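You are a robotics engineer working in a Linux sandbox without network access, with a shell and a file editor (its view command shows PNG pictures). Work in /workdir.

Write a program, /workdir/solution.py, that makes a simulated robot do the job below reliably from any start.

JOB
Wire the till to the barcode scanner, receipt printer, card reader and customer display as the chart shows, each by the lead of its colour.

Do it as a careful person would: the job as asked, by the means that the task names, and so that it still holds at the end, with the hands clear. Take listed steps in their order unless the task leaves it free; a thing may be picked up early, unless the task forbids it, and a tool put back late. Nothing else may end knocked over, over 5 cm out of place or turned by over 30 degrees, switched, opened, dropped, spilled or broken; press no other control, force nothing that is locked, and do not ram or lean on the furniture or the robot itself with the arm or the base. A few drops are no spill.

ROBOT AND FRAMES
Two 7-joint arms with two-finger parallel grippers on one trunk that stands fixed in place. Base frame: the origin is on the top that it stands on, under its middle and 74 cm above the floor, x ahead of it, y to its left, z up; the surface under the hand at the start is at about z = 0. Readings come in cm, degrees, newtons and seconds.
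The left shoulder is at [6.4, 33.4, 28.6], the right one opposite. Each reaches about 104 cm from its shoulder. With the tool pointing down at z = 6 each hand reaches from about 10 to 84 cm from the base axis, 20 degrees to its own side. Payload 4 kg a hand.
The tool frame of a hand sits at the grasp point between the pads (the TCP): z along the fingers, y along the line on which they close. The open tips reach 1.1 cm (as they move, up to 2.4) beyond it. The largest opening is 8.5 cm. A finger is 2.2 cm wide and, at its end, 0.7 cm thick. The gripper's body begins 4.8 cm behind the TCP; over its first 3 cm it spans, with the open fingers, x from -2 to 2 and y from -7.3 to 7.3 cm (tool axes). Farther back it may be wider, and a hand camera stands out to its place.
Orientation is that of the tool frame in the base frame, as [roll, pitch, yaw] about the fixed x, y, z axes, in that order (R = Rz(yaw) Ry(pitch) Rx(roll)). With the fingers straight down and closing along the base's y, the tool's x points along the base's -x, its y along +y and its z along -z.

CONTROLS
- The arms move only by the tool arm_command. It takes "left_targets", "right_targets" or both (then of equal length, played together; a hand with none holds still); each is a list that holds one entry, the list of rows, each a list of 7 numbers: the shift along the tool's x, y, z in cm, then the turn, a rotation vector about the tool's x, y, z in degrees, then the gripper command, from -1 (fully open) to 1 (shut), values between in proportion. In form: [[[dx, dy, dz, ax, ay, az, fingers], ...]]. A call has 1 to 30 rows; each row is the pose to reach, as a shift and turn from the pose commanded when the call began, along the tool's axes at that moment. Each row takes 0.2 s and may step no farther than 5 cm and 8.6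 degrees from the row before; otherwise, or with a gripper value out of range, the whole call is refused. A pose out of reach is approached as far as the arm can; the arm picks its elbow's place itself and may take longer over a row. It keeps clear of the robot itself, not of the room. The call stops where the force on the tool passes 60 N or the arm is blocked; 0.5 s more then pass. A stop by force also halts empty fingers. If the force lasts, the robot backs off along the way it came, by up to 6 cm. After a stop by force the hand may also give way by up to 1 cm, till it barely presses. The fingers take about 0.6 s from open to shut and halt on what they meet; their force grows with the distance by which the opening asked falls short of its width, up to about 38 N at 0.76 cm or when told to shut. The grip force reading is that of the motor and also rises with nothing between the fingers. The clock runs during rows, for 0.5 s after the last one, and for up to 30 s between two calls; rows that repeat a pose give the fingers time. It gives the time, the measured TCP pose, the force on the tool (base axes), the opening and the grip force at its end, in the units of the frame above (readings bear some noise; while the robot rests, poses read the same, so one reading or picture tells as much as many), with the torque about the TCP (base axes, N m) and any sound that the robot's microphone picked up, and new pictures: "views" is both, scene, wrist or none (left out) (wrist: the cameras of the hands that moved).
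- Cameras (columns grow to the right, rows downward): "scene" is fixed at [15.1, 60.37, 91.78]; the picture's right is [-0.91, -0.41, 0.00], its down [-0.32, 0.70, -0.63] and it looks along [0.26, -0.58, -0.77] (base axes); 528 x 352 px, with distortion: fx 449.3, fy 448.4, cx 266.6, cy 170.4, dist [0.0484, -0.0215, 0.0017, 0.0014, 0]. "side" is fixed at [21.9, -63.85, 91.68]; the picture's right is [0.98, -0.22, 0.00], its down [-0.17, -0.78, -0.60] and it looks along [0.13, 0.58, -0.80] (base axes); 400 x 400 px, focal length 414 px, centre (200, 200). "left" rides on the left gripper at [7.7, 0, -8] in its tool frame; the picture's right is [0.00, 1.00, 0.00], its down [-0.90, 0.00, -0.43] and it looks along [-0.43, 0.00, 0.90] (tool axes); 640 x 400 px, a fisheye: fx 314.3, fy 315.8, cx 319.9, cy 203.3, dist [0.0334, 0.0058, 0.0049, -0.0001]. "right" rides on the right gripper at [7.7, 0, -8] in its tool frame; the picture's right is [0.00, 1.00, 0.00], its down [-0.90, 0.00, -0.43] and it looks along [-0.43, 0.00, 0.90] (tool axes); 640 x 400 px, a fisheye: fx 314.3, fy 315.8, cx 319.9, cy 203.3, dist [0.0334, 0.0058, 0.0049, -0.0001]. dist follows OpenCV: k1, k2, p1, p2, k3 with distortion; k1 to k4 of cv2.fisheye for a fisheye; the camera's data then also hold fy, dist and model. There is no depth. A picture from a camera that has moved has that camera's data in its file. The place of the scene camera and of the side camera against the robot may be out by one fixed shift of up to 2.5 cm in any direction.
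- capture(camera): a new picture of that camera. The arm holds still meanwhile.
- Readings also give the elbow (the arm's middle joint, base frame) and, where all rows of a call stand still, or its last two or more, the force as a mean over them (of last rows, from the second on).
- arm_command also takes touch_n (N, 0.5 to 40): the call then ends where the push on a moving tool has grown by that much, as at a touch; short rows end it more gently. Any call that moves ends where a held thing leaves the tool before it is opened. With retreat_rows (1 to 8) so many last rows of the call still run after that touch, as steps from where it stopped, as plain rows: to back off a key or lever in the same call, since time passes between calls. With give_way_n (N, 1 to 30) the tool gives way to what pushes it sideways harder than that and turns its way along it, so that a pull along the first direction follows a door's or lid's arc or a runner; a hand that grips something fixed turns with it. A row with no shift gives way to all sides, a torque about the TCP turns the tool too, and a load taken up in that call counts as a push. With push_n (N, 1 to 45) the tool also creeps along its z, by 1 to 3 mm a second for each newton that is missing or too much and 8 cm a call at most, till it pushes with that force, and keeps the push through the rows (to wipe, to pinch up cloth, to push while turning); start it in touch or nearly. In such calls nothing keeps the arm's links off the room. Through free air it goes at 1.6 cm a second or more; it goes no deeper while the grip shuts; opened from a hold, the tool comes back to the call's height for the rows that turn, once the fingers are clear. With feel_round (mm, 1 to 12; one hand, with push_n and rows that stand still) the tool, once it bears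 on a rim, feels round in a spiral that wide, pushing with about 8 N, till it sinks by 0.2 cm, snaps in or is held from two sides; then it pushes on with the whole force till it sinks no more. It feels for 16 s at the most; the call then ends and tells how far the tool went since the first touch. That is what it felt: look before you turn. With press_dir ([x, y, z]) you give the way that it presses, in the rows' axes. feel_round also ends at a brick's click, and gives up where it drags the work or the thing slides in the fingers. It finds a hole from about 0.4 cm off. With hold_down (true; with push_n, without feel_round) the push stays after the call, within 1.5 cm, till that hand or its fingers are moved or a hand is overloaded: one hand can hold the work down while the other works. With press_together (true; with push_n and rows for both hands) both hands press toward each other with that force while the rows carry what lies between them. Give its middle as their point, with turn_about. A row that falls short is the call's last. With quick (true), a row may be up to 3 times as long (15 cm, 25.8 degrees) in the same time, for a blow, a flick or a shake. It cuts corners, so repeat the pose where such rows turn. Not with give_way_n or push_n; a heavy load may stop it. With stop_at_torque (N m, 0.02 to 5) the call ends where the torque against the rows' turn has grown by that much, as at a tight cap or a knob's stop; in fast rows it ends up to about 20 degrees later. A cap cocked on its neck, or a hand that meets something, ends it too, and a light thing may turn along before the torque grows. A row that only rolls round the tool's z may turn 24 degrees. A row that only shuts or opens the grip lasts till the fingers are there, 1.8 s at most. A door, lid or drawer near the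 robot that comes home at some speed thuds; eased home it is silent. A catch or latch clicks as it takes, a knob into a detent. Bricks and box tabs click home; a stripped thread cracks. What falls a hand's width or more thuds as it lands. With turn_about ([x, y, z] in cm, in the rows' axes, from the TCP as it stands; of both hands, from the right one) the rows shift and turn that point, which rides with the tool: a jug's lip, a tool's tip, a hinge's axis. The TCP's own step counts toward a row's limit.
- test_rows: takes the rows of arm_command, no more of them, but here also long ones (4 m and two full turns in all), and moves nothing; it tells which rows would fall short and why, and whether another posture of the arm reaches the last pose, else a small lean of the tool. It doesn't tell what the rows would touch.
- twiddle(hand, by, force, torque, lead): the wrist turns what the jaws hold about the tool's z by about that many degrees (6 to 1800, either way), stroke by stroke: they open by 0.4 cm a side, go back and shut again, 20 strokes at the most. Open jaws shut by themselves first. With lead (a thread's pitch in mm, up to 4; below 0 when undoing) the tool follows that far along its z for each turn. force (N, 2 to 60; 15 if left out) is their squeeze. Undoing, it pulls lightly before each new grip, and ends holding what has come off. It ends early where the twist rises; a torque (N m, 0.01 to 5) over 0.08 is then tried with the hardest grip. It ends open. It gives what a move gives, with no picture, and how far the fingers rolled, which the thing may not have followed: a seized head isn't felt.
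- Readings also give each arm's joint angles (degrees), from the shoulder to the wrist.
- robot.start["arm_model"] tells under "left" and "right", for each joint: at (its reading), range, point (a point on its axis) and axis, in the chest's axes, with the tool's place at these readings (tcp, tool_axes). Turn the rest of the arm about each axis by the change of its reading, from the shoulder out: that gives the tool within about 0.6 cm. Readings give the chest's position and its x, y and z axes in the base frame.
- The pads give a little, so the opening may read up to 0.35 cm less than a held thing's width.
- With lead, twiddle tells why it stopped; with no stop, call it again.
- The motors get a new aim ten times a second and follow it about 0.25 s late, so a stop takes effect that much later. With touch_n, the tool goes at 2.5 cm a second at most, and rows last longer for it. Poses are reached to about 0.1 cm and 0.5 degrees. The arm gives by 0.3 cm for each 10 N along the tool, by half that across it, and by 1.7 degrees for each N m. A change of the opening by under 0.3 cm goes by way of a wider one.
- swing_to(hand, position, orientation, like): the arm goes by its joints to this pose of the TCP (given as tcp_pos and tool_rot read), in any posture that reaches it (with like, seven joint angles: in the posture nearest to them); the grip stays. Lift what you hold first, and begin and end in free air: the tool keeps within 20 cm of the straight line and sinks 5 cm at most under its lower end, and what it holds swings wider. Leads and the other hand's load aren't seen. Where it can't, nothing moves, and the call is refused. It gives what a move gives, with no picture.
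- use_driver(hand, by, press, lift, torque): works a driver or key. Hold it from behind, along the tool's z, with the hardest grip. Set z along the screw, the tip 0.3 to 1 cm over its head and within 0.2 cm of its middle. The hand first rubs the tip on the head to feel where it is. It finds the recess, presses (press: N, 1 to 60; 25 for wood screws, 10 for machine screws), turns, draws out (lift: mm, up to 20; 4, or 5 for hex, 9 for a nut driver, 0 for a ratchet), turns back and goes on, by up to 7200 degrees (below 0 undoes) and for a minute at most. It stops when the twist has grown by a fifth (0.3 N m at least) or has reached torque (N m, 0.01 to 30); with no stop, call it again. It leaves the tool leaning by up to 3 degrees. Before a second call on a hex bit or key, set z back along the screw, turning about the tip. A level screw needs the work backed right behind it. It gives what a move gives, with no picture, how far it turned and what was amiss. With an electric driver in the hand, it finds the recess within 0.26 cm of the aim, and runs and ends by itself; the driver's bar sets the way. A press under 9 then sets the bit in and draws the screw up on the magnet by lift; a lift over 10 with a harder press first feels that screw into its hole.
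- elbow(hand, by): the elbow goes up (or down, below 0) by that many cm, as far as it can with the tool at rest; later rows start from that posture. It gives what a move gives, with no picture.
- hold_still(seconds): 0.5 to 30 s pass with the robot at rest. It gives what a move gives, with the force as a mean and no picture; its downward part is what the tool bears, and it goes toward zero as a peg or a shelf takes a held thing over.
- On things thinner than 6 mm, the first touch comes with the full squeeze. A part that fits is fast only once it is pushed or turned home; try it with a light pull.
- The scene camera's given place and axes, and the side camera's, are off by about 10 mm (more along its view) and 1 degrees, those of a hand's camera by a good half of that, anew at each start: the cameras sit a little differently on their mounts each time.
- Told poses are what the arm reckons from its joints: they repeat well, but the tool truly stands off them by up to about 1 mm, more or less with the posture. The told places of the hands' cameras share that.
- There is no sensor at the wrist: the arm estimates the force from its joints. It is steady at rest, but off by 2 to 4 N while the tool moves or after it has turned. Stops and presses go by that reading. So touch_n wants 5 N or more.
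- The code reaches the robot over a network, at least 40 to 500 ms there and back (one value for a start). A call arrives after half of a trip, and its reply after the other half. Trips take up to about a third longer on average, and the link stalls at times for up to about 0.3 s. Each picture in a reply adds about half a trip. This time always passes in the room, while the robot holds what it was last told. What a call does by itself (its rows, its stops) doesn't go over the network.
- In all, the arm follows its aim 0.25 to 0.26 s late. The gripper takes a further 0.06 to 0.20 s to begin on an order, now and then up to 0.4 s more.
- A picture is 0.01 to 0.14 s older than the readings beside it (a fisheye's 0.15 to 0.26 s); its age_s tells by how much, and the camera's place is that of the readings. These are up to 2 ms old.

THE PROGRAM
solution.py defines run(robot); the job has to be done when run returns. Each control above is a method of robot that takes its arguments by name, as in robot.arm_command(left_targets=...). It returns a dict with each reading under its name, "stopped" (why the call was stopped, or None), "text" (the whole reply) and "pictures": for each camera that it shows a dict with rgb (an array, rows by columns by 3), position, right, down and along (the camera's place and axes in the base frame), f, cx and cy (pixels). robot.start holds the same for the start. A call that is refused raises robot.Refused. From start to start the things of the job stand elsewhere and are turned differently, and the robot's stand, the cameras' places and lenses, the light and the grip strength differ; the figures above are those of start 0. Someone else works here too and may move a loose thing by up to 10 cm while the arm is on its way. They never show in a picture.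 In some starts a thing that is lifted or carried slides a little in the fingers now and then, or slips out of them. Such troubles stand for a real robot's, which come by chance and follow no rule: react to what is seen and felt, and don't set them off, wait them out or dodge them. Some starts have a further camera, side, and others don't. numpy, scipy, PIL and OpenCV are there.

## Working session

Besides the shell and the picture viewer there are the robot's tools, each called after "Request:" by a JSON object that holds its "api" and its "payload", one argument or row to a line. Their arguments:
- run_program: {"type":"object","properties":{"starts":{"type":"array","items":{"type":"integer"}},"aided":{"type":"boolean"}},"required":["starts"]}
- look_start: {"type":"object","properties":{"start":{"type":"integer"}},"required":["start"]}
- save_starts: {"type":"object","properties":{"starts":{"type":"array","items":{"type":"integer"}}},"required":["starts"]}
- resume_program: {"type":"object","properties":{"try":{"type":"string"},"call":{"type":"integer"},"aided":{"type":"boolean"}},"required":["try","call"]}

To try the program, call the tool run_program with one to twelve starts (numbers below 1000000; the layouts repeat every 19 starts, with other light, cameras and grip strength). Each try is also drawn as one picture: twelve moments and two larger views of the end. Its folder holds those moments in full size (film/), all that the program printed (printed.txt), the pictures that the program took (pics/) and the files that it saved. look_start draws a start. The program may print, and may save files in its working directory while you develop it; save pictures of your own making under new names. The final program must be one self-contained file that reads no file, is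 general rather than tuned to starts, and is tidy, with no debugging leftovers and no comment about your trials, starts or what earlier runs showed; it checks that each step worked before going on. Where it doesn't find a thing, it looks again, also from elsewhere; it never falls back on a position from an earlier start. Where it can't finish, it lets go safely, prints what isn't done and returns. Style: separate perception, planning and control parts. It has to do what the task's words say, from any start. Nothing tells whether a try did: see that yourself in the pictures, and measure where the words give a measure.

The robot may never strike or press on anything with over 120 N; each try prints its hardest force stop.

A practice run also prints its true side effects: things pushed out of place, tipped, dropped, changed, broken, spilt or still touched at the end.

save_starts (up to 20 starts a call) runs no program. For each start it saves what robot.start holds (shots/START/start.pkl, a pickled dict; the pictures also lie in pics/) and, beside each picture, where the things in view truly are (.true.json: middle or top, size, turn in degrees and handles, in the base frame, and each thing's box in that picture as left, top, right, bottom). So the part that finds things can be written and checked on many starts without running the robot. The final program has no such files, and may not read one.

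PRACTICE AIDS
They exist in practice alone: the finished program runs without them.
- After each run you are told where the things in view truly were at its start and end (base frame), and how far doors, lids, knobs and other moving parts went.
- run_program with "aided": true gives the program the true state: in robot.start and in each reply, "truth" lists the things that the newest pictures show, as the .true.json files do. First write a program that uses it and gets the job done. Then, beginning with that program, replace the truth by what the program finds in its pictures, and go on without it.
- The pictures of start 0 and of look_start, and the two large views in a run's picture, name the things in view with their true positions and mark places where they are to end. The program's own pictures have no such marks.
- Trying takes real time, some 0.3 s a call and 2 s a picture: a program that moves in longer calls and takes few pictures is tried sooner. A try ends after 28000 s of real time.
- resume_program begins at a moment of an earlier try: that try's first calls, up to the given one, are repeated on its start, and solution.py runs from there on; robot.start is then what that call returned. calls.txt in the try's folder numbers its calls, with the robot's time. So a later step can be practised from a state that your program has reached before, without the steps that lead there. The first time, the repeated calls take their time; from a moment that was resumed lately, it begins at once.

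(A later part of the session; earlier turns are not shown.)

```bash
cd /workdir; wc -l src/*; cat dev/build.sh; ls runs | tail -15
```

```text
   133 src/a_head.py
   230 src/b_view.py
   210 src/c_sockets.py
   296 src/d_plugs.py
   198 src/e_bench.py
   114 src/f_kinematics.py
   362 src/g_grasps.py
   169 src/h_arms.py
   406 src/i_job.py
    43 src/z_debug.py
  2161 total
#!/bin/bash
cd /workdir; cat src/[a-y]_*.py > dev/sol.py
if [ "$1" = final ]; then cp dev/sol.py solution.py; else cat dev/sol.py src/z_debug.py > solution.py; fi
python -c "import ast;ast.parse(open('solution.py').read())"
009_start30
010_start26
011_start26
012_start31
012_start32
012_start33
012_start34
012_start35
012_start36
012_start37
012_start38
012_start39
012_start40
012_start42
012_start44
```

```bash
cd /workdir; cat src/g_grasps*
```

```text
# ======================================================================================
# Planning: grasps
# ======================================================================================

TRAVEL_HEIGHT = 18.0
STATIONS = (-0.35, -0.1, -0.7, -1.0, -1.3)      # of the pads along a plug that is to be plugged in
FOOT_ROOM = 18.0                                # no plug is laid down nearer to the robot's axis
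CROWDED = 0.12                                  # cm2 of other things that a grasp may disregard


@dataclass
class Grasp:
    """Where the pads close: a level frame on the desk, with x along what they grip."""
    frame: Pose
    width: float
    opening: float
    crowding: float = 0.0
    roll: float = 0.0           # of the hand about that x, for a plug that lies on its edge

    @property
    def on_body(self):
        return self.width > 2 * BOOT[1]

    @property
    def tool(self):
        """The tips reach nearly to the desk, but pass over any cables that lie beside a plug's body."""
        if self.roll:
            tips = self.frame.nudged([0.0, 0.0, 0.65 * self.width, self.roll, 0.0, 0.0])
            tool = tips @ tool_pose(finger_reach(self.width) * UP, 0.0)
            lowest = tool.carry(hand_outline(self.opening))[:, 2].min()
            return tool.nudged([0.0, 0.0, (lowest - 0.1) / -tool.R[2, 2], 0.0, 0.0, 0.0])
        gap = 0.07 if not self.on_body else 0.2 if self.crowding < CROWDED else min(0.5, self.width / 3)
        return tool_pose(self.frame.p + (finger_reach(self.width) + gap) * UP, self.frame.heading)

    @property
    def approach(self):
        return self.tool.nudged([0.0, 0.0, -3.3, 0.0, 0.0, 0.0])


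def footprint(plug, along=0.0):
    return level_pose(plug.pose.p * (1, 1, 0) + along * ahead(plug.pose.heading), plug.pose.heading)


def body_grasps(plug, stations=STATIONS):
    """The grasps by which a plug can be plugged in, the best first."""
    width = plug.shape.width
    return [Grasp(footprint(plug, station), width, width + slack) for slack in (1.6, 1.1, 0.75) for station in stations]


def handling_grasps(plug, cable):
    """All grasps by which a plug can be moved about, the best first: its body, its boot, its cable."""
    rear = [Grasp(frame, 2 * CABLE_RADIUS, opening) for frame in cable for opening in (2.4, 1.6)]
    return body_grasps(plug) + rear[:4] + body_grasps(plug, (0.6, 1.2, 1.8, -1.8)) + rear[4:]


def tugging_grasps(view, colour, point):
    """Grasps on those stretches of a cable that run toward a point, the nearest first."""
    ways = [(spot.local(point)[:2], spot) for spot in cable_spots(view, colour)]
    toward = sorted(((x + 2.0 * abs(y), spot) for (x, y), spot in ways if 4.5 < x < 18.0 and abs(y) < 0.7 * x),
                    key=lambda way: way[0])
    return [Grasp(spot, 2 * CABLE_RADIUS, opening) for _, spot in toward for opening in (2.4, 2.0, 1.6)]


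@cache
def hand_outline(opening):
    """Points on the edges of the fingers, the gripper's body and its camera, in the tool frame."""
    half, tip = opening / 2, finger_reach(opening)
    z, x, y = np.array([(-24.0, 4.6, 4.6), (-9.5, 4.0, 4.6), (-9.0, 2.0, 6.7), (-7.2, 2.0, max(6.7, half + 3.0)),
                        (tip - 5.1, 1.9, half + 3.15), (tip - 4.3, 1.4, half + 2.8), (tip - 3.3, 1.1, half + 1.5),
                        (tip, 1.1, half + 0.75)]).T
    zs = np.r_[np.arange(z[0], -9.0, 2.0), np.arange(-9.0, tip, 0.5), tip]
    body = [np.column_stack([a * np.interp(zs, z, x), b * np.interp(zs, z, y), zs])
            for a, b in grid([-1, 1], [-1, -0.5, 0, 0.5, 1])]
    return np.concatenate(body + [grid([5.0, 7.5, 10.0], [-2.3, 0.0, 2.3], [-12.0, -9.0, -6.5])])


def room(bench, tools, opening):
    """How clear of the appliances and the seated plugs the hand stays in all of these poses."""
    return bench.clearance(np.concatenate([tool.carry(hand_outline(opening)) for tool in tools]))


def cornered(bench, plug):
    return not any(room(bench, [grasp.tool], grasp.opening) > 0.25 for grasp in body_grasps(plug))


def neighbours(bench, plug):
    """Points all over the other loose plugs."""
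    points = [np.zeros((0, 3))]
    for other in bench.plugs:
        if other.colour != plug.colour or not overlapping(other, plug):
            body, boot, tip = plug_parts(other.shape)
            points.append(other.pose.carry(np.concatenate([body, body * (0.3, 1.0, 1.0), boot, tip])))
    return np.concatenate(points)


def any_within(points, frame, half_length, half_width):
    return bool(np.any(np.all(np.abs(frame.local(points)[:, :2]) < (half_length, half_width), axis=1)))


def taken_area(views, frame, xs, ys, ignored=None, fine=True):
    """How much of a patch of desk no view shows to be clear; the ignored colour counts as clear."""
    dx, dy, zs = (0.2, 0.12, np.arange(0.15, 2.6, 0.3)) if fine else (0.3, 0.3, (0.2, 0.7))
    points = frame.carry(grid(np.arange(*xs, dx), np.arange(*ys, dy), zs))
    taken = np.ones(len(points), bool)
    for view in views:
        uv = view.project(points)
        thing = remap(view.things, uv) > 0.5
        if ignored is not None:
            thing &= remap(view.near_colour[ignored], uv) < 0.15
        taken &= thing | (remap(view.free, uv) < 0.99)
    return taken.reshape(-1, len(zs)).any(axis=1).sum() * dx * dy


def crowding(views, grasp, colour):
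    """The area of things where the fingers come down, and of other leads where they close."""
    half, xs = grasp.opening / 2, (-PAD_HALF - 0.2, PAD_HALF + 0.21)
    inner = min(grasp.width / 2 + 0.25, half - 0.1) if grasp.on_body else 0.0
    return sum(taken_area(views, grasp.frame, xs, sorted(side * np.array(ys)), ignored)
               for side in (-1, 1) for ys, ignored in (((half - 0.05, half + 0.9), None), ((inner, half), colour)))


def rated(bench, views, plug, grasps):
    """Those of the grasps for which the hand has room, each with its cost."""
    others, across = neighbours(bench, plug), plug.pose.carry(grid(crossings(views[0], plug), [0.0], [0.0]))
    for rank, grasp in enumerate(grasps):
        if room(bench, [grasp.tool], grasp.opening) > 0.25:
            grasp = replace(grasp, crowding=crowding(views, grasp, plug.colour))
            barred = (any_within(others, grasp.frame, PAD_HALF + 0.1, grasp.opening / 2 + 0.9)
                      or any_within(across, grasp.frame, PAD_HALF + 0.2, 1.0))
            yield (0.005 * rank + (0.3 if grasp.on_body else 1.0) * max(grasp.crowding - CROWDED, 0.0)
                   + 2.0 * barred + bench.tries(grasp.frame.p)), grasp


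def direct_grasp(bench, views, plug):
    """The best grasp for plugging in; None if the plug has to be moved first."""
    cost, grasp = min(rated(bench, views, plug, body_grasps(plug)), key=lambda r: r[0], default=(np.inf, None))
    return grasp if cost < 0.7 and plug.score > SURE else None


def rolled_grasp(bench, arm, plug, roll):
    """A grasp square to the sides of a plug that lies on its edge; None if the hand can't take one."""
    width = plug.shape.width
    for station in STATIONS if abs(roll) < 65.0 else ():
        grasp = Grasp(footprint(plug, station), width, width + 0.6, roll=np.sign(roll) * min(abs(roll) + 8.0, 38.0))
        way = through(at_height(arm.pose, 8.5), grasp.approach, grasp.tool, at_height(grasp.tool, 12.0))
        if room(bench, way, grasp.opening) > 0.2 and np.isfinite(plan_postures(arm.hand, way, start=arm.joints)[1]):
            return grasp
    return None


def trails(plug, grasp):
    """Whether the grasp is so far back on the cable that the plug hangs loose from it."""
    return np.linalg.norm(grasp.frame.p - plug.pose.p) > 4.0


def lift_off(plug, grasp):
    """The tool's first step off the desk; it draws back where the plug trails, or a lead lies on its front."""
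    draw = trails(plug, grasp) or np.any(crossings(plug.view, plug) > plug.pose.local(grasp.frame.p)[0])
    return -3.0 * draw * ahead(grasp.frame.heading) + 1.2 * UP


# ======================================================================================
# Planning: routes, and the order of work
# ======================================================================================

def overhead_poses(plug):
    """The hand at travel height with its camera nearly straight above the plug, first in line with it."""
    return [tool_pose(footprint(plug).p + 4.0 * ahead(heading) + TRAVEL_HEIGHT * UP, heading)
            for heading in plug.pose.heading + np.array([0.0, 90.0, -90.0, 180.0])]


def socket_view_pose(socket, aside=0.0, back=7.0, height=TRAVEL_HEIGHT, lean=0.0):
    """The hand before and above the socket, which it sees below its fingers."""
    spot = socket.p * (1, 1, 0) - back * ahead(socket.heading) + aside * leftward(socket.heading)
    return tool_pose(spot + height * UP, socket.heading, lean)


def next_row_view(bench, looked):
    """From where to look next along the row of appliances, as far as its line is known."""
    if not bench.sockets:
        return tool_pose((28.0, 0.0, 24.0), 35.0 * (len(looked) % 3 - 1), 10.0)
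    best = min(bench.sockets, key=lambda s: s.error)
    row = replace(best, heading=float(np.median([s.heading for s in bench.sockets])))
    good = [seated_pose(row).local(s.p)[1] for s in bench.sockets if s.error < 0.12]
    known = [seated_pose(row).local(s.p)[1] for s in bench.sockets]
    before = [seated_pose(row).local(pose.p)[1] for pose in looked]

    def need(aside):
        unseen = min([abs(aside - y) for y in good] + [12.0])
        beyond = max(aside - max(known), min(known) - aside, 0.0)
        return unseen - 0.7 * max(beyond - 10.0, 0.0) - sum(max(14.0 - abs(aside - y), 0.0) for y in before)

    return socket_view_pose(row, max(np.arange(-90.0, 91.0, 2.0), key=need), back=9.0, lean=15.0)


def till_front(bench):
    """A socket that stands for the middle of the till's front."""
    sockets = [bench.ports[colour, TILL] for colour in COLOURS]
    return replace(sockets[0], p=np.mean([socket.p for socket in sockets], axis=0))


def search_poses(bench):
    """Places from which to look down on the desk before the row, the likeliest first."""
    places = ((0, 10), (22, 10), (-22, 10), (10, 24), (-10, 24), (42, 10), (-42, 10), (30, 26), (-30, 26))
    return [socket_view_pose(till_front(bench), aside, back, 24.0, -12.0) for aside, back in places]


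def plugging_route(plug, socket):
    """The tool's way from above the plug, down to it and on to the socket."""
    tool = body_grasps(plug)[0].tool
    home = seated_pose(socket) @ plug.pose.inverse() @ tool
    return through(overhead_poses(plug)[0], tool, at_height(tool, 12.0), socket_view_pose(socket), home)


def task_cost(bench, plug, port, now):
    """How little it suits to put this plug into this port next."""
    socket, colour = bench.ports[port], plug.colour
    seat, task = seated_pose(socket), assign(plugging_route(plug, socket), now)
    cost = 0.1 * min(task.cost if task else np.inf, 40.0) + 0.05 * np.linalg.norm(plug.pose.p - socket.p)
    cost += 4.0 if cornered(bench, plug) else 1.5 * (direct_grasp(bench, [plug.view], plug) is None)
    cost += 2.0 * (plug.score <= SURE) - 10.0 * (len(bench.open_ports(colour)) == 1)
    filled = [bench.ports[c, end].p for c, end in bench.filled if end == TILL]
    cost += 1.5 * (min((np.linalg.norm(p - bench.ports[colour, TILL].p) for p in filled), default=0.0) > 8.0)
    far_end = bench.ports[colour, DEVICE if port[1] == TILL else TILL]
    for other in bench.plugs:
        x, y, _ = seat.local(other.pose.p)
        if other.colour != colour:
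            cost += np.exp(-(y / 3.0) ** 2 - (x / 12.0) ** 2)
        elif other is not plug:
            cost += 1.0 * (plug.pose.local(other.pose.p)[1] * seat.local(far_end.p)[1] < 0.0)
            cost -= 2.5 * (bench.clearance(other.pose.p[None], False) < 7.0)
    return cost


# ======================================================================================
# Planning: moving a plug to where it can be taken
# ======================================================================================

@dataclass
class Manoeuvre:
    """A plug moved on the desk, in a grasp or, with none, raked by the shut fingers."""
    cost: float
    task: Assignment
    route: list
    grasp: Grasp
    result: Plug


def frames_round(frame, trailing):
    """Level frames near one; for a plug that trails behind its cable, only those that draw it back."""
    ways = ([(180.0 + bend, bend) for bend in range(-60, 61, 20)] if trailing
            else product(range(0, 360, 30), (0.0, -35.0, 35.0)))
    return [frame.nudged([*distance * ahead(bearing), 0.0, 0.0, twist])
            for (bearing, twist), distance in product(ways, (4.0, 6.0, 8.0, 11.0, 14.0))]


def frames_before_till(bench):
    """Level frames all over the desk before the till, facing it."""
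    front = till_front(bench)
    middle = level_pose(front.p * (1, 1, 0), front.heading)
    return [middle.nudged([x, y, 0, 0, 0, 0]) for x, y in grid(np.arange(-25.0, -8.0, 3.0), np.arange(-30.0, 31.0, 3.0))]


def clear_spots(bench, views, plug, grasp, frames, origin):
    """Where the grasp could lay the plug down, the clearest and nearest to origin first: (grasp, plug) there."""
    others, spots = neighbours(bench, plug), []
    anchors = [bench.ports[port].p for port in bench.filled if port[0] == plug.colour]
    for frame in frames:
        grip, there = replace(grasp, frame=frame), replace(plug, pose=frame @ grasp.frame.inverse() @ plug.pose)
        if (bench.before_row(there.pose.p) and all(np.linalg.norm(frame.p - p) < LEAD_REACH for p in anchors)
                and min(np.linalg.norm(there.pose.p), np.linalg.norm(frame.p) + 3.0) > FOOT_ROOM
                and room(bench, [grip.tool], grasp.opening) > 0.8 and room(bench, [body_grasps(there)[0].tool], 3.3) > 2.0):
            way = origin.step_to(frame)
            cost = (taken_area(views, footprint(there), (-2.6, 2.8), (-2.4, 2.5), plug.colour, fine=False)
                    + taken_area(views, frame, (-1.4, 1.5), (-1.5, 1.6), plug.colour, fine=False)
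                    + 0.3 * taken_area(views, footprint(there), (-1.8, 1.2), (-2.4, 2.5), fine=False)
                    + 6.0 * any_within(others, footprint(there), 3.5, 3.2) + 2.0 * bench.tries(there.pose.p)
                    + 0.2 * max(7.0 - bench.clearance(there.pose.p[None], False), 0.0)
                    + 0.12 * np.linalg.norm(way[:3]) + 0.008 * abs(way[5]))
            spots.append((cost, grip, there))
    return [spot[1:] for spot in sorted(spots, key=lambda spot: spot[0])]


def plan_shift(bench, plug, grasps, socket, now):
    """The best way to lift a plug to where it can be taken to its socket, or to draw it clear by its cable."""
    views = [plug.view]
    grasps = sorted(rated(bench, views, plug, grasps), key=lambda r: r[0])
    reachable = (r for r in grasps if assign(through(at_height(r[1].tool, TRAVEL_HEIGHT), r[1].tool), now))
    for cost, grasp in islice(reachable, 6):
        trailing = trails(plug, grasp)
        for frames in [frames_round(grasp.frame, trailing)] + [frames_before_till(bench)] * (not trailing):
            spots = clear_spots(bench, views, plug, grasp, frames, grasp.frame)
            useful = (spot for spot in spots[:60] if trailing or assign(plugging_route(spot[1], socket), now))
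            for grip, there in islice(useful, 8):
                route, lift = [grasp.tool, grasp.tool.shifted(lift_off(plug, grasp))], 2.0 * UP
                if not trailing:
                    lift = np.clip(0.35 * np.linalg.norm(grip.frame.p - grasp.frame.p), 3.0, 10.0) * UP
                    route.append(route[-1].shifted(lift - UP))
                route += [grip.tool.shifted(lift), grip.tool]
                task = assign(through(at_height(route[0], TRAVEL_HEIGHT), *route), now)
                if task is not None and room(bench, through(*route, pace=2.0), grasp.width) > 0.2:
                    return Manoeuvre(cost, task, route, grasp, there)
    return None


def plan_rake(bench, plug, now):
    """The best way to scrape a plug away from a front with the shut fingers; None if there is none."""
    socket = min(bench.ports.values(), key=lambda s: np.linalg.norm(s.p - plug.pose.p))
    inward, options = ahead(socket.heading), []
    pull = -np.clip(8.0 - bench.clearance(plug.pose.p[None], False), 3.0, 7.0) * inward
    spots = [(footprint(plug, x).p, r) for x, r in ((0.0, plug.shape.width / 2), (-2.5, BOOT[2]), (1.8, 0.5))]
    spots += [(frame.p, CABLE_RADIUS) for frame in trace_cable(plug.view, plug)[1:12:2]]
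    for (rank, (spot, radius)), short in product(enumerate(spots), np.arange(0.0, 1.6, 0.15)):
        tips = spot + (radius + PAD_HALF + 0.25 - short) * inward + 0.3 * UP
        start = tool_pose(tips, socket.heading, 10.0).nudged([0, 0, -finger_reach(0.0), 0, 0, 0])
        if room(bench, line(start.shifted(-0.1 * pull), start.shifted(pull), pace=1.0), 0.0) > 0.15:
            swept = taken_area([plug.view], level_pose(spot, socket.heading), (-4.0, 2.8), (-1.0, 1.0), plug.colour)
            options.append((0.3 + 0.6 * short + 0.04 * rank + 0.05 * swept + bench.tries(start.p), start))
    for cost, start in sorted(options, key=lambda option: option[0])[:6]:
        route = [start, start.shifted(pull)]
        task = assign(through(at_height(start, TRAVEL_HEIGHT), *route), now)
        if task is not None:
            return Manoeuvre(cost, task, route, None, replace(plug, pose=plug.pose.shifted(0.7 * pull)))
    return None


def plan_manoeuvre(bench, plug, socket, now):
    options = [plan_shift(bench, plug, handling_grasps(plug, trace_cable(plug.view, plug)), socket, now),
               plan_rake(bench, plug, now) if cornered(bench, plug) else None]
    best = min(filter(None, options), key=lambda manoeuvre: manoeuvre.cost, default=None)
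    return best or plan_tug(bench, plug.view, plug.colour, plug.pose.p, now)


def plan_tug(bench, view, colour, point, now):
    """The best way to draw a lead by its cable away from a point; None if there is none."""
    there = Plug(colour, level_pose(point * (1, 1, 0), 0.0), view=view)
    return plan_shift(bench, there, tugging_grasps(view, colour, point), None, now)


def righting_tools(grasp, plug, roll):
    """The tool's poses just over the desk in which a plug that was gripped rolled lies about level."""
    if not roll:
        return [grasp.tool]
    angle = np.clip(abs(roll) + 5.0, 42.0, 60.0) * np.sign(roll)
    tools = [plug.pose.nudged([0, 0, 0, -a, 0, 0]) @ plug.pose.inverse() @ grasp.tool
             for a in [angle] + [-angle] * (abs(roll) > 70.0)]
    return [tool.shifted((0.1 - tool.carry(hand_outline(grasp.width + 1.6))[:, 2].min()) * UP) for tool in tools]


def plan_laying(bench, view, load, roll):
    """The tool's way to a clear spot near the hand on which to lay its load, and the plug there."""
    arm = load.arm
    below = level_pose(arm.pose.p * (1, 1, 0), tool_heading(arm.pose))
    for frames in [below] + frames_round(below, False), frames_before_till(bench):
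        for grip, there in clear_spots(bench, [view], load.plug, load.grasp, frames, below)[:40]:
            for tool in righting_tools(grip, there, roll):
                route = [at_height(grip.tool, TRAVEL_HEIGHT), tool.shifted(2.5 * UP), tool]
                way = through(arm.pose, *route)
                if room(bench, way, grip.opening) > 0.5 and np.isfinite(plan_postures(arm.hand, way, start=arm.joints)[1]):
                    return route, there
    return None
```

```bash
cd /workdir; cat src/i_job*
```

```text
# ======================================================================================
# Control: the job
# ======================================================================================

MOST_STEPS = 40
MOST_SINK, MOST_PITCH = 0.6, 6.0        # how far a plug may have slipped in the fingers and still go in


@dataclass
class Load:
    """What a hand holds: the plug and the grasp as they were on the desk, and the plug in the tool frame."""
    arm: Arm
    plug: Plug
    grasp: Grasp
    in_hand: Pose


class Wiring:
    def __init__(self, robot):
        self.rig, self.bench = Rig(robot), Bench()
        self.failures = Counter()
        self.load = None

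    # ---- finding things ----

    def first_look(self, arm):
        """Looks over the hand's half of the desk, and finds the camera's place from the fingers."""
        shots = [(self.rig.robot.start["pictures"][arm.hand], arm.pose)]
        for place in ((30.0, 22.0, 24.0), (26.0, 26.0, 20.0), (30.0, 18.0, 30.0)):
            arm.travel(tool_pose(on_side(arm.hand, place), 0.0, 8.0))
            shots.insert(0, (arm.picture(), arm.pose))
            arm.camera = calibrate_camera(shots)
            if arm.camera is not None:
                return View(shots[0][0], arm.camera, arm.opening)
        raise Setback(f"the {arm.hand} camera doesn't show its fingers clearly")

    def survey(self):
        """Finds the eight sockets, and reads their labels from close by to see which belong together."""
        bench, looked = self.bench, []

        def look_from(*poses):
            view = self.rig.look_from(*poses)
            print("survey view", poses[0].p.round(), len(bench.sockets), view is not None)
            if view is not None:
                bench.note_sockets(view)

        for arm in sorted(self.rig.arms.values(), key=lambda arm: abs(arm.pose.p[1])):
            view = self.first_look(arm)
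            bench.note_sockets(view)
            bench.note_plugs(view)
        for back, margin in ((6.0, 0.6), (4.0, 0.4), (3.0, 0.2)):
            while not bench.row() and len(looked) < 16:
                looked.append(next_row_view(bench, looked))
                look_from(looked[-1])
            for socket in bench.lookalikes():
                look_from(*(socket_view_pose(socket, 0.0, back, 6.0 + back, lean) for lean in (25.0, 12.0)))
            if bench.work_out_wiring(margin):
                return
        raise Setback("the sockets and their labels weren't all found")

    def search(self, colours):
        """Looks over the desk until a plug of one of the colours is found, at last a doubtful one."""
        bench, views = self.bench, []

        def found():
            return any(plug.colour in colours for plug in bench.plugs)

        for pose in search_poses(bench):
            view = None if found() else self.rig.look_from(pose)
            if view is not None:
                print("search", colours, pose.p.round())
                bench.note_plugs(view)
                views.append(view)
        for view in views:
            if not found():
                bench.note_plugs(view, lenient=True)
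        for colour in () if found() else sorted(colours):
            bench.suppose_plug(views, colour)

    def look_again(self, plug, view):
        """The plug as the view shows it; None if it is no longer there."""
        if view is not None:
            self.bench.note_plugs(view)
        same = (seen for seen in self.bench.plugs if seen.colour == plug.colour and seen.view is view
                and np.linalg.norm(seen.pose.p - plug.pose.p) < 2.5
                and abs(wrap(seen.pose.heading - plug.pose.heading)) < 25.0)
        seen = min(same, key=lambda seen: np.linalg.norm(seen.pose.p - plug.pose.p), default=None)
        if seen is None:
            self.bench.plugs = [other for other in self.bench.plugs if other is not plug]
            self.bench.missed.append(plug)
            print("  stale", [(p.pose.p.round(1), round(p.pose.heading), round(p.score, 2)) for p in self.bench.plugs if p.colour == plug.colour])
        return seen

    def check_port(self, port, view):
        """Reopens a port if the view shows that its plug isn't home."""
        socket = self.bench.ports[port]
        if view is not None and shows(view, Plug(port[0], seated_pose(socket))):
            gap = seating_gap(view, socket, port[0])
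            print("  check", port, gap and round(gap, 2))
            if gap is None and self.bench.refresh(port, view):
                self.bench.filled.discard(port)
            return gap is not None and gap < 0.65
        return False

    def check_ports(self):
        """Looks at all plugged ports; gives those that weren't seen to hold their plug."""
        unsure = set(self.bench.filled)
        for port, aside in product(sorted(unsure, key=lambda port: self.bench.ports[port].p[1]), (0.0, 8.0, -8.0)):
            if port in unsure & self.bench.filled:
                view = self.rig.look_from(socket_view_pose(self.bench.ports[port], aside, 6.0, 20.0, -8.0))
                unsure = {other for other in unsure if not self.check_port(other, view)}
        return unsure

    # ---- taking a plug and laying it down ----

    def grip(self, arm, plug, grasp):
        """Shuts the fingers in the grasp, and checks by their width that they hold what they should."""
        self.bench.tried.append(grasp.frame.p)
        arm.close_on(grasp)
        print("  grip", plug.pose.step_to(grasp.frame).round(1)[[0, 1, 5]], round(grasp.opening, 2), round(grasp.crowding, 2), "width", arm.opening)
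        if arm.opening < 0.1:
            raise Setback(f"the fingers missed the {plug.colour} lead")
        x, _, z = arm.pose.local(plug.pose.p)
        self.load = Load(arm, plug, replace(grasp, roll=0.0), Pose(np.array([x, 0.0, z]), turn([0.0, 180.0, 0.0])))

    def regrip(self, views):
        """Mends a grip of the wrong width: a plug on its edge is taken with the hand rolled, else laid anew."""
        arm, plug = self.load.arm, self.load.plug
        roll = 0.0 if plug.shape.round else roll_of(views, plug)
        print("  roll", roll)
        if abs(roll) > 8.0:
            self.rig.arms[other_hand(arm.hand)].park()
            grasp = rolled_grasp(self.bench, arm, plug, roll)
            if grasp is not None:
                self.load = None
                arm.release()
                arm.rise(8.5)
                self.grip(arm, replace(plug, pose=at_height(plug.pose, rolled(plug, roll).pose.p[2])), grasp)
                if arm.holds(grasp.width):
                    return
                roll -= grasp.roll
            self.bench.forget(plug)
            self.put_away(roll)
        self.load = None
        raise Setback(f"the fingers don't hold the {plug.colour} plug by its sides")

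    def pick(self, arm, plug, grasp):
        """Lifts the plug by its body after a closer look."""
        arm.reach(at_height(grasp.tool, 8.5), opening=grasp.opening)
        views = [plug.view, arm.look()]
        seen = fit_plug(views[1:], plug, ON_DESK)
        if seen.score < DOUBTFUL or np.linalg.norm(seen.pose.p - plug.pose.p) > 0.8:
            self.bench.note_plugs(views[1])
            raise Setback(f"the {plug.colour} plug has moved")
        both = fit_plug(views, seen, ON_DESK)
        across = plug.pose.step_to(both.pose) * (0.3, 1, 0, 0, 0, 1)
        plug = replace(plug, pose=plug.pose.nudged(across))
        grasp = direct_grasp(self.bench, views, plug) or grasp
        self.grip(arm, plug, grasp)
        if not arm.holds(grasp.width):
            self.regrip(views)
        self.bench.tried.pop()
        self.bench.forget(plug)
        arm.reach(arm.pose.shifted(lift_off(plug, grasp)), step=0.8, rest=0)
        arm.reach(at_height(arm.pose, 12.0), rest=0)

    def set_down(self, tool, plug):
        """Lowers the load to the tool's pose or until it touches, and notes where the plug should now lie."""
        arm, self.load = self.load.arm, None
        arm.move(tool.shifted(0.1 * UP), step=0.6, touch_n=8.0)
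        arm.release()
        arm.move(arm.pose.nudged([0.0, 0.0, -3.0, 0.0, 0.0, 0.0]), rest=0)
        if plug is not None:
            self.bench.plugs.append(replace(plug, twin=None, score=SURE + 0.1))

    def put_away(self, roll=0.0):
        """Lays the load down on a clear spot near the hand, turning it back by the roll that it has."""
        arm = self.load.arm
        arm.rise()
        laying = plan_laying(self.bench, arm.look(), self.load, roll)
        if laying is None:
            raise Setback(f"there is no clear spot for the {self.load.plug.colour} plug")
        route, there = laying
        print("  put away", there.pose.p.round(1))
        for pose in route[:-1]:
            arm.reach(pose, rest=0)
        self.set_down(route[-1], there)

    def let_go(self):
        """Lays down whatever a hand still holds, and lifts both hands clear."""
        if self.load is not None and self.load.arm.opening > 0.15:
            with suppress(Setback):
                self.put_away()
        self.load = None
        for arm in self.rig.arms.values():
            if arm.asked_opening == 0.0:
                if arm.opening > 0.15 and arm.pose.p[2] > 3.5:
                    arm.move(at_height(arm.pose, 2.7), step=1.0, touch_n=8.0)
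                arm.release()
            arm.rise()

    def rake(self, arm, start, end):
        self.bench.tried.append(start.p)
        arm.reach(start.shifted(2.5 * UP), opening=0.0, step=3.0)
        arm.move(start, step=0.4, touch_n=6.0)
        arm.move(at_height(end, min(arm.pose.p[2], end.p[2] + 0.3)), step=0.6, touch_n=15.0)
        arm.move(arm.pose.shifted(0.4 * (start.p - end.p) / np.linalg.norm(start.p - end.p)), rest=0)
        arm.move(at_height(arm.pose, 8.0), opening=0.5, rest=0)

    def shift(self, move, plug, result):
        """Carries out a manoeuvre on the plug, which is then expected at the result."""
        print("  shift" if move.grasp else "  rake", round(move.cost, 2), move.route[0].p.round(1), move.route[-1].p.round(1), move.task.hand, round(plug.score, 2))
        arm = self.rig.take(move.task)
        if move.grasp is None:
            self.rake(arm, *move.route)
            self.bench.forget(plug)
            self.bench.plugs.append(result)
        else:
            self.grip(arm, plug, move.grasp)
            self.bench.forget(plug)
            if not all(arm.move(pose, step=1.0, rest=0, touch_n=12.0) for pose in move.route[1:-1]):
                self.set_down(at_height(arm.pose, move.route[-1].p[2]), None)
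                raise Setback(f"the {plug.colour} lead is caught")
            self.set_down(move.route[-1], result)

    def free(self, plug, port):
        """Moves a plug that can't be taken to its socket from where it lies."""
        move = plan_manoeuvre(self.bench, plug, self.bench.ports[port], self.rig.joints)
        if move is None:
            self.bench.forget(plug)
            raise Setback(f"there is no way to get at the {plug.colour} plug")
        self.shift(move, plug, move.result)

    def dig_out(self, plug, view):
        """Draws a lead by its cable from under what hides its plug, and looks for that plug there."""
        move = plan_tug(self.bench, view, plug.colour, plug.pose.p, self.rig.joints)
        if move is None:
            raise Setback(f"there is no way to uncover the {plug.colour} plug")
        self.shift(move, plug, None)
        view = self.rig.look_from(*overhead_poses(replace(move.result, pose=at_height(move.grasp.frame, 0.5))))
        if view is not None:
            self.bench.note_plugs(view)

    def clear_socket(self, socket):
        """Draws away any cable that hangs before a socket."""
        for _ in range(3):
            view = self.rig.look_from(socket_view_pose(socket, 0.0, 5.0, 20.0, -8.0))
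            colour = view and cable_before(view, socket)
            print("  before socket", colour)
            move = colour and plan_tug(self.bench, view, colour, socket.p, self.rig.joints)
            if move is None:
                return
            self.shift(move, Plug(colour, level_pose(socket.p, 0.0)), None)

    # ---- plugging in ----

    def sight_socket(self, port):
        """Carries the plug to where the hand sees its socket, and measures that anew."""
        arm = self.load.arm
        side = np.copysign(7.0, seated_pose(self.bench.ports[port]).local(arm.pose.p)[1])
        for aside, back, height in ((side, 7.0, TRAVEL_HEIGHT), (-side, 7.0, TRAVEL_HEIGHT), (side, 14.0, 22.0)):
            socket = self.bench.ports[port]
            arm.carry([socket_view_pose(socket, y, back, height) for y in (aside, -aside, 0.0)],
                      then=seated_pose(socket) @ self.load.in_hand.inverse())
            ok = self.bench.refresh(port, arm.look())
            print("  sight", ok, socket.p.round(2), round(socket.heading, 1), self.bench.ports[port].p.round(2), round(self.bench.ports[port].heading, 1))
            if ok:
                return

    def line_up(self, socket):
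        """Brings the plug before the socket, and from there measures the hole and how the plug sits."""
        load, arm, plug = self.load, self.load.arm, self.load.plug
        arm.reach(seated_pose(socket, 3.5).shifted(6.0 * UP) @ load.in_hand.inverse(), step=3.0, rest=0)
        front = seated_pose(socket, plug.shape.tip + 1.4) @ load.in_hand.inverse()
        arm.reach(front.nudged([0.0, 0.3 * arm.camera.true.p[1], 0.0, 0.0, 0.0, 0.0]), step=1.0, touch_n=15.0)
        view = arm.look()
        slip = slip_of(view, replace(plug, pose=load.in_hand)) if arm.holds(load.grasp.width) else None
        print("  slip", slip and np.round(slip, 2), arm.opening)
        if slip is None or abs(slip[0]) > MOST_SINK or abs(slip[1]) > MOST_PITCH:
            raise Setback(f"the {plug.colour} plug has slipped in the fingers")
        load.in_hand = load.in_hand.shifted((slip[0] - np.clip(slip[0], -0.06, 0.06)) * UP)
        seen = measure_between_fingers(view, socket, replace(plug, pose=view.tool @ load.in_hand))
        print("  line up", seen and seated_pose(socket).step_to(seated_pose(seen)).round(2))
        if seen is None:
            raise Setback(f"the {plug.colour} plug's socket isn't where it was")
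        return seen

    def sweep(self, socket):
        """Comes down close before the socket, to press any cable that hangs there out of the way."""
        tip = socket.shape.tip
        for short, z in ((tip + 1.4, 2.4), (tip + 0.3, 2.4), (tip + 0.3, -1.1), (tip + 0.3, 0.0)):
            pose = seated_pose(socket, short).shifted(z * UP) @ self.load.in_hand.inverse()
            self.load.arm.move(pose, step=0.6, touch_n=8.0)

    def push_home(self, socket):
        """Pushes the plug in until it snaps; a loose device first slides back against the rail."""
        arm, in_hand, tip = self.load.arm, self.load.in_hand, socket.shape.tip
        heard, way = len(self.rig.sounds), arm.pose.R.T @ ahead(socket.heading)
        for short, step in ((tip + 0.3, 0.5), (tip - 0.3, 0.2)):
            arm.move(seated_pose(socket, short) @ in_hand.inverse(), step=step)
        pushes = [{"push_n": 20.0}] * 2 + [{"push_n": 24.0, "feel_round": 4.0}, {"push_n": 26.0}]
        while pushes and seated_pose(socket).local((arm.pose @ in_hand).p)[0] < 3.5:
            before = arm.pose
            arm.move(rest=8, press_dir=way.tolist(), **pushes[0])
            print("  push", pushes[0], seated_pose(socket).step_to(arm.pose @ in_hand).round(2), arm.reading("contact_force"), self.rig.sounds[-1])
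            if any("snap" in sound for sound in self.rig.sounds[heard:]):
                return True
            if (arm.pose.p - before.p) @ ahead(socket.heading) < 0.5:
                pushes.pop(0)
        return False

    def plug_in(self, port):
        bench, arm = self.bench, self.load.arm
        for again in (False, True):
            self.sight_socket(port)
            socket = self.line_up(bench.ports[port])
            if again:
                self.sweep(socket)
            if self.push_home(socket):
                break
            arm.move(arm.pose.shifted(-4.0 * ahead(socket.heading)), step=0.6)
            arm.rise(12.0)
        else:
            self.let_go()
            if port[1] == TILL:
                self.clear_socket(socket)
            raise Setback(f"the {port[0]} plug didn't go home in the {port[1]}")
        if port[1] == DEVICE:
            slid = (arm.pose @ self.load.in_hand).p - seated_pose(socket).p
            bench.ports[port] = replace(socket, p=socket.p + slid * (1, 1, 0))
        bench.filled.add(port)
        self.load = None
        arm.release()
        arm.move(arm.pose.shifted(6.0 * UP - 0.8 * ahead(socket.heading)), rest=0)
        arm.move(socket_view_pose(socket, 0.0, 9.0, 22.0, -8.0), step=4.0, rest=0)
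        view = arm.look()
        self.check_port(port, view)
        bench.note_plugs(view)

    # ---- the whole ----

    def connect(self, plug, port):
        """One step toward having this plug in this port."""
        task = assign(plugging_route(plug, self.bench.ports[port]), self.rig.joints)
        print(port, plug.pose.p.round(1), round(plug.pose.heading), round(plug.score, 2), task and (task.hand, round(task.cost, 1)))
        arm = task and self.rig.take(task)
        view = arm.look() if arm else self.rig.look_from(*overhead_poses(plug))
        seen = self.look_again(plug, view)
        grasp = arm and seen and direct_grasp(self.bench, [view], seen)
        if grasp is not None:
            self.pick(arm, seen, grasp)
            self.plug_in(port)
        elif seen is not None:
            self.free(seen, port)
        elif view is not None and self.bench.buried(plug):
            self.dig_out(plug, view)

    def step(self):
        """Goes on with the port that suits best; a lead that is half done comes first."""
        bench = self.bench
        wanted = {colour for colour, _ in bench.open_ports()}
        half_done = {colour for colour in wanted if len(bench.open_ports(colour)) == 1 and not self.failures[colour]}
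        self.search(half_done or wanted)
        tasks = [(plug, port) for plug in bench.plugs for port in bench.open_ports(plug.colour)]
        self.failures.update(half_done - {plug.colour for plug in bench.plugs})
        if not tasks:
            self.failures["search"] += 1
            raise Setback("no loose plug is in sight")
        plug, port = min(tasks, key=lambda t: task_cost(bench, *t, self.rig.joints) + 3.0 * self.failures[t[1]])
        try:
            self.connect(plug, port)
        except Setback:
            self.failures[port] += 1
            raise

    def work(self):
        """Does the job; gives the ports that aren't known to hold their plug."""
        self.survey()
        for port, s in self.bench.ports.items():
            print(port, s.p.round(2), round(s.heading, 1), round(s.error, 2))
        for _ in range(MOST_STEPS):
            try:
                if self.bench.open_ports():
                    self.step()
                else:
                    unsure = self.check_ports()
                    if not self.bench.open_ports():
                        return sorted(unsure)
            except Setback as setback:
                print("  SETBACK", setback)
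                self.let_go()
                if self.failures["search"] > 1:
                    break
        return self.bench.open_ports()


def run(robot):
    job = Wiring(robot)
    try:
        missing = [f"the {colour} lead isn't seen to be home in the {end}" for colour, end in job.work()]
    except Setback as setback:
        missing = [str(setback)]
    with suppress(Setback):
        job.let_go()
    print("Not done: " + "; ".join(missing) if missing else "All four leads are plugged in at both ends.")
```

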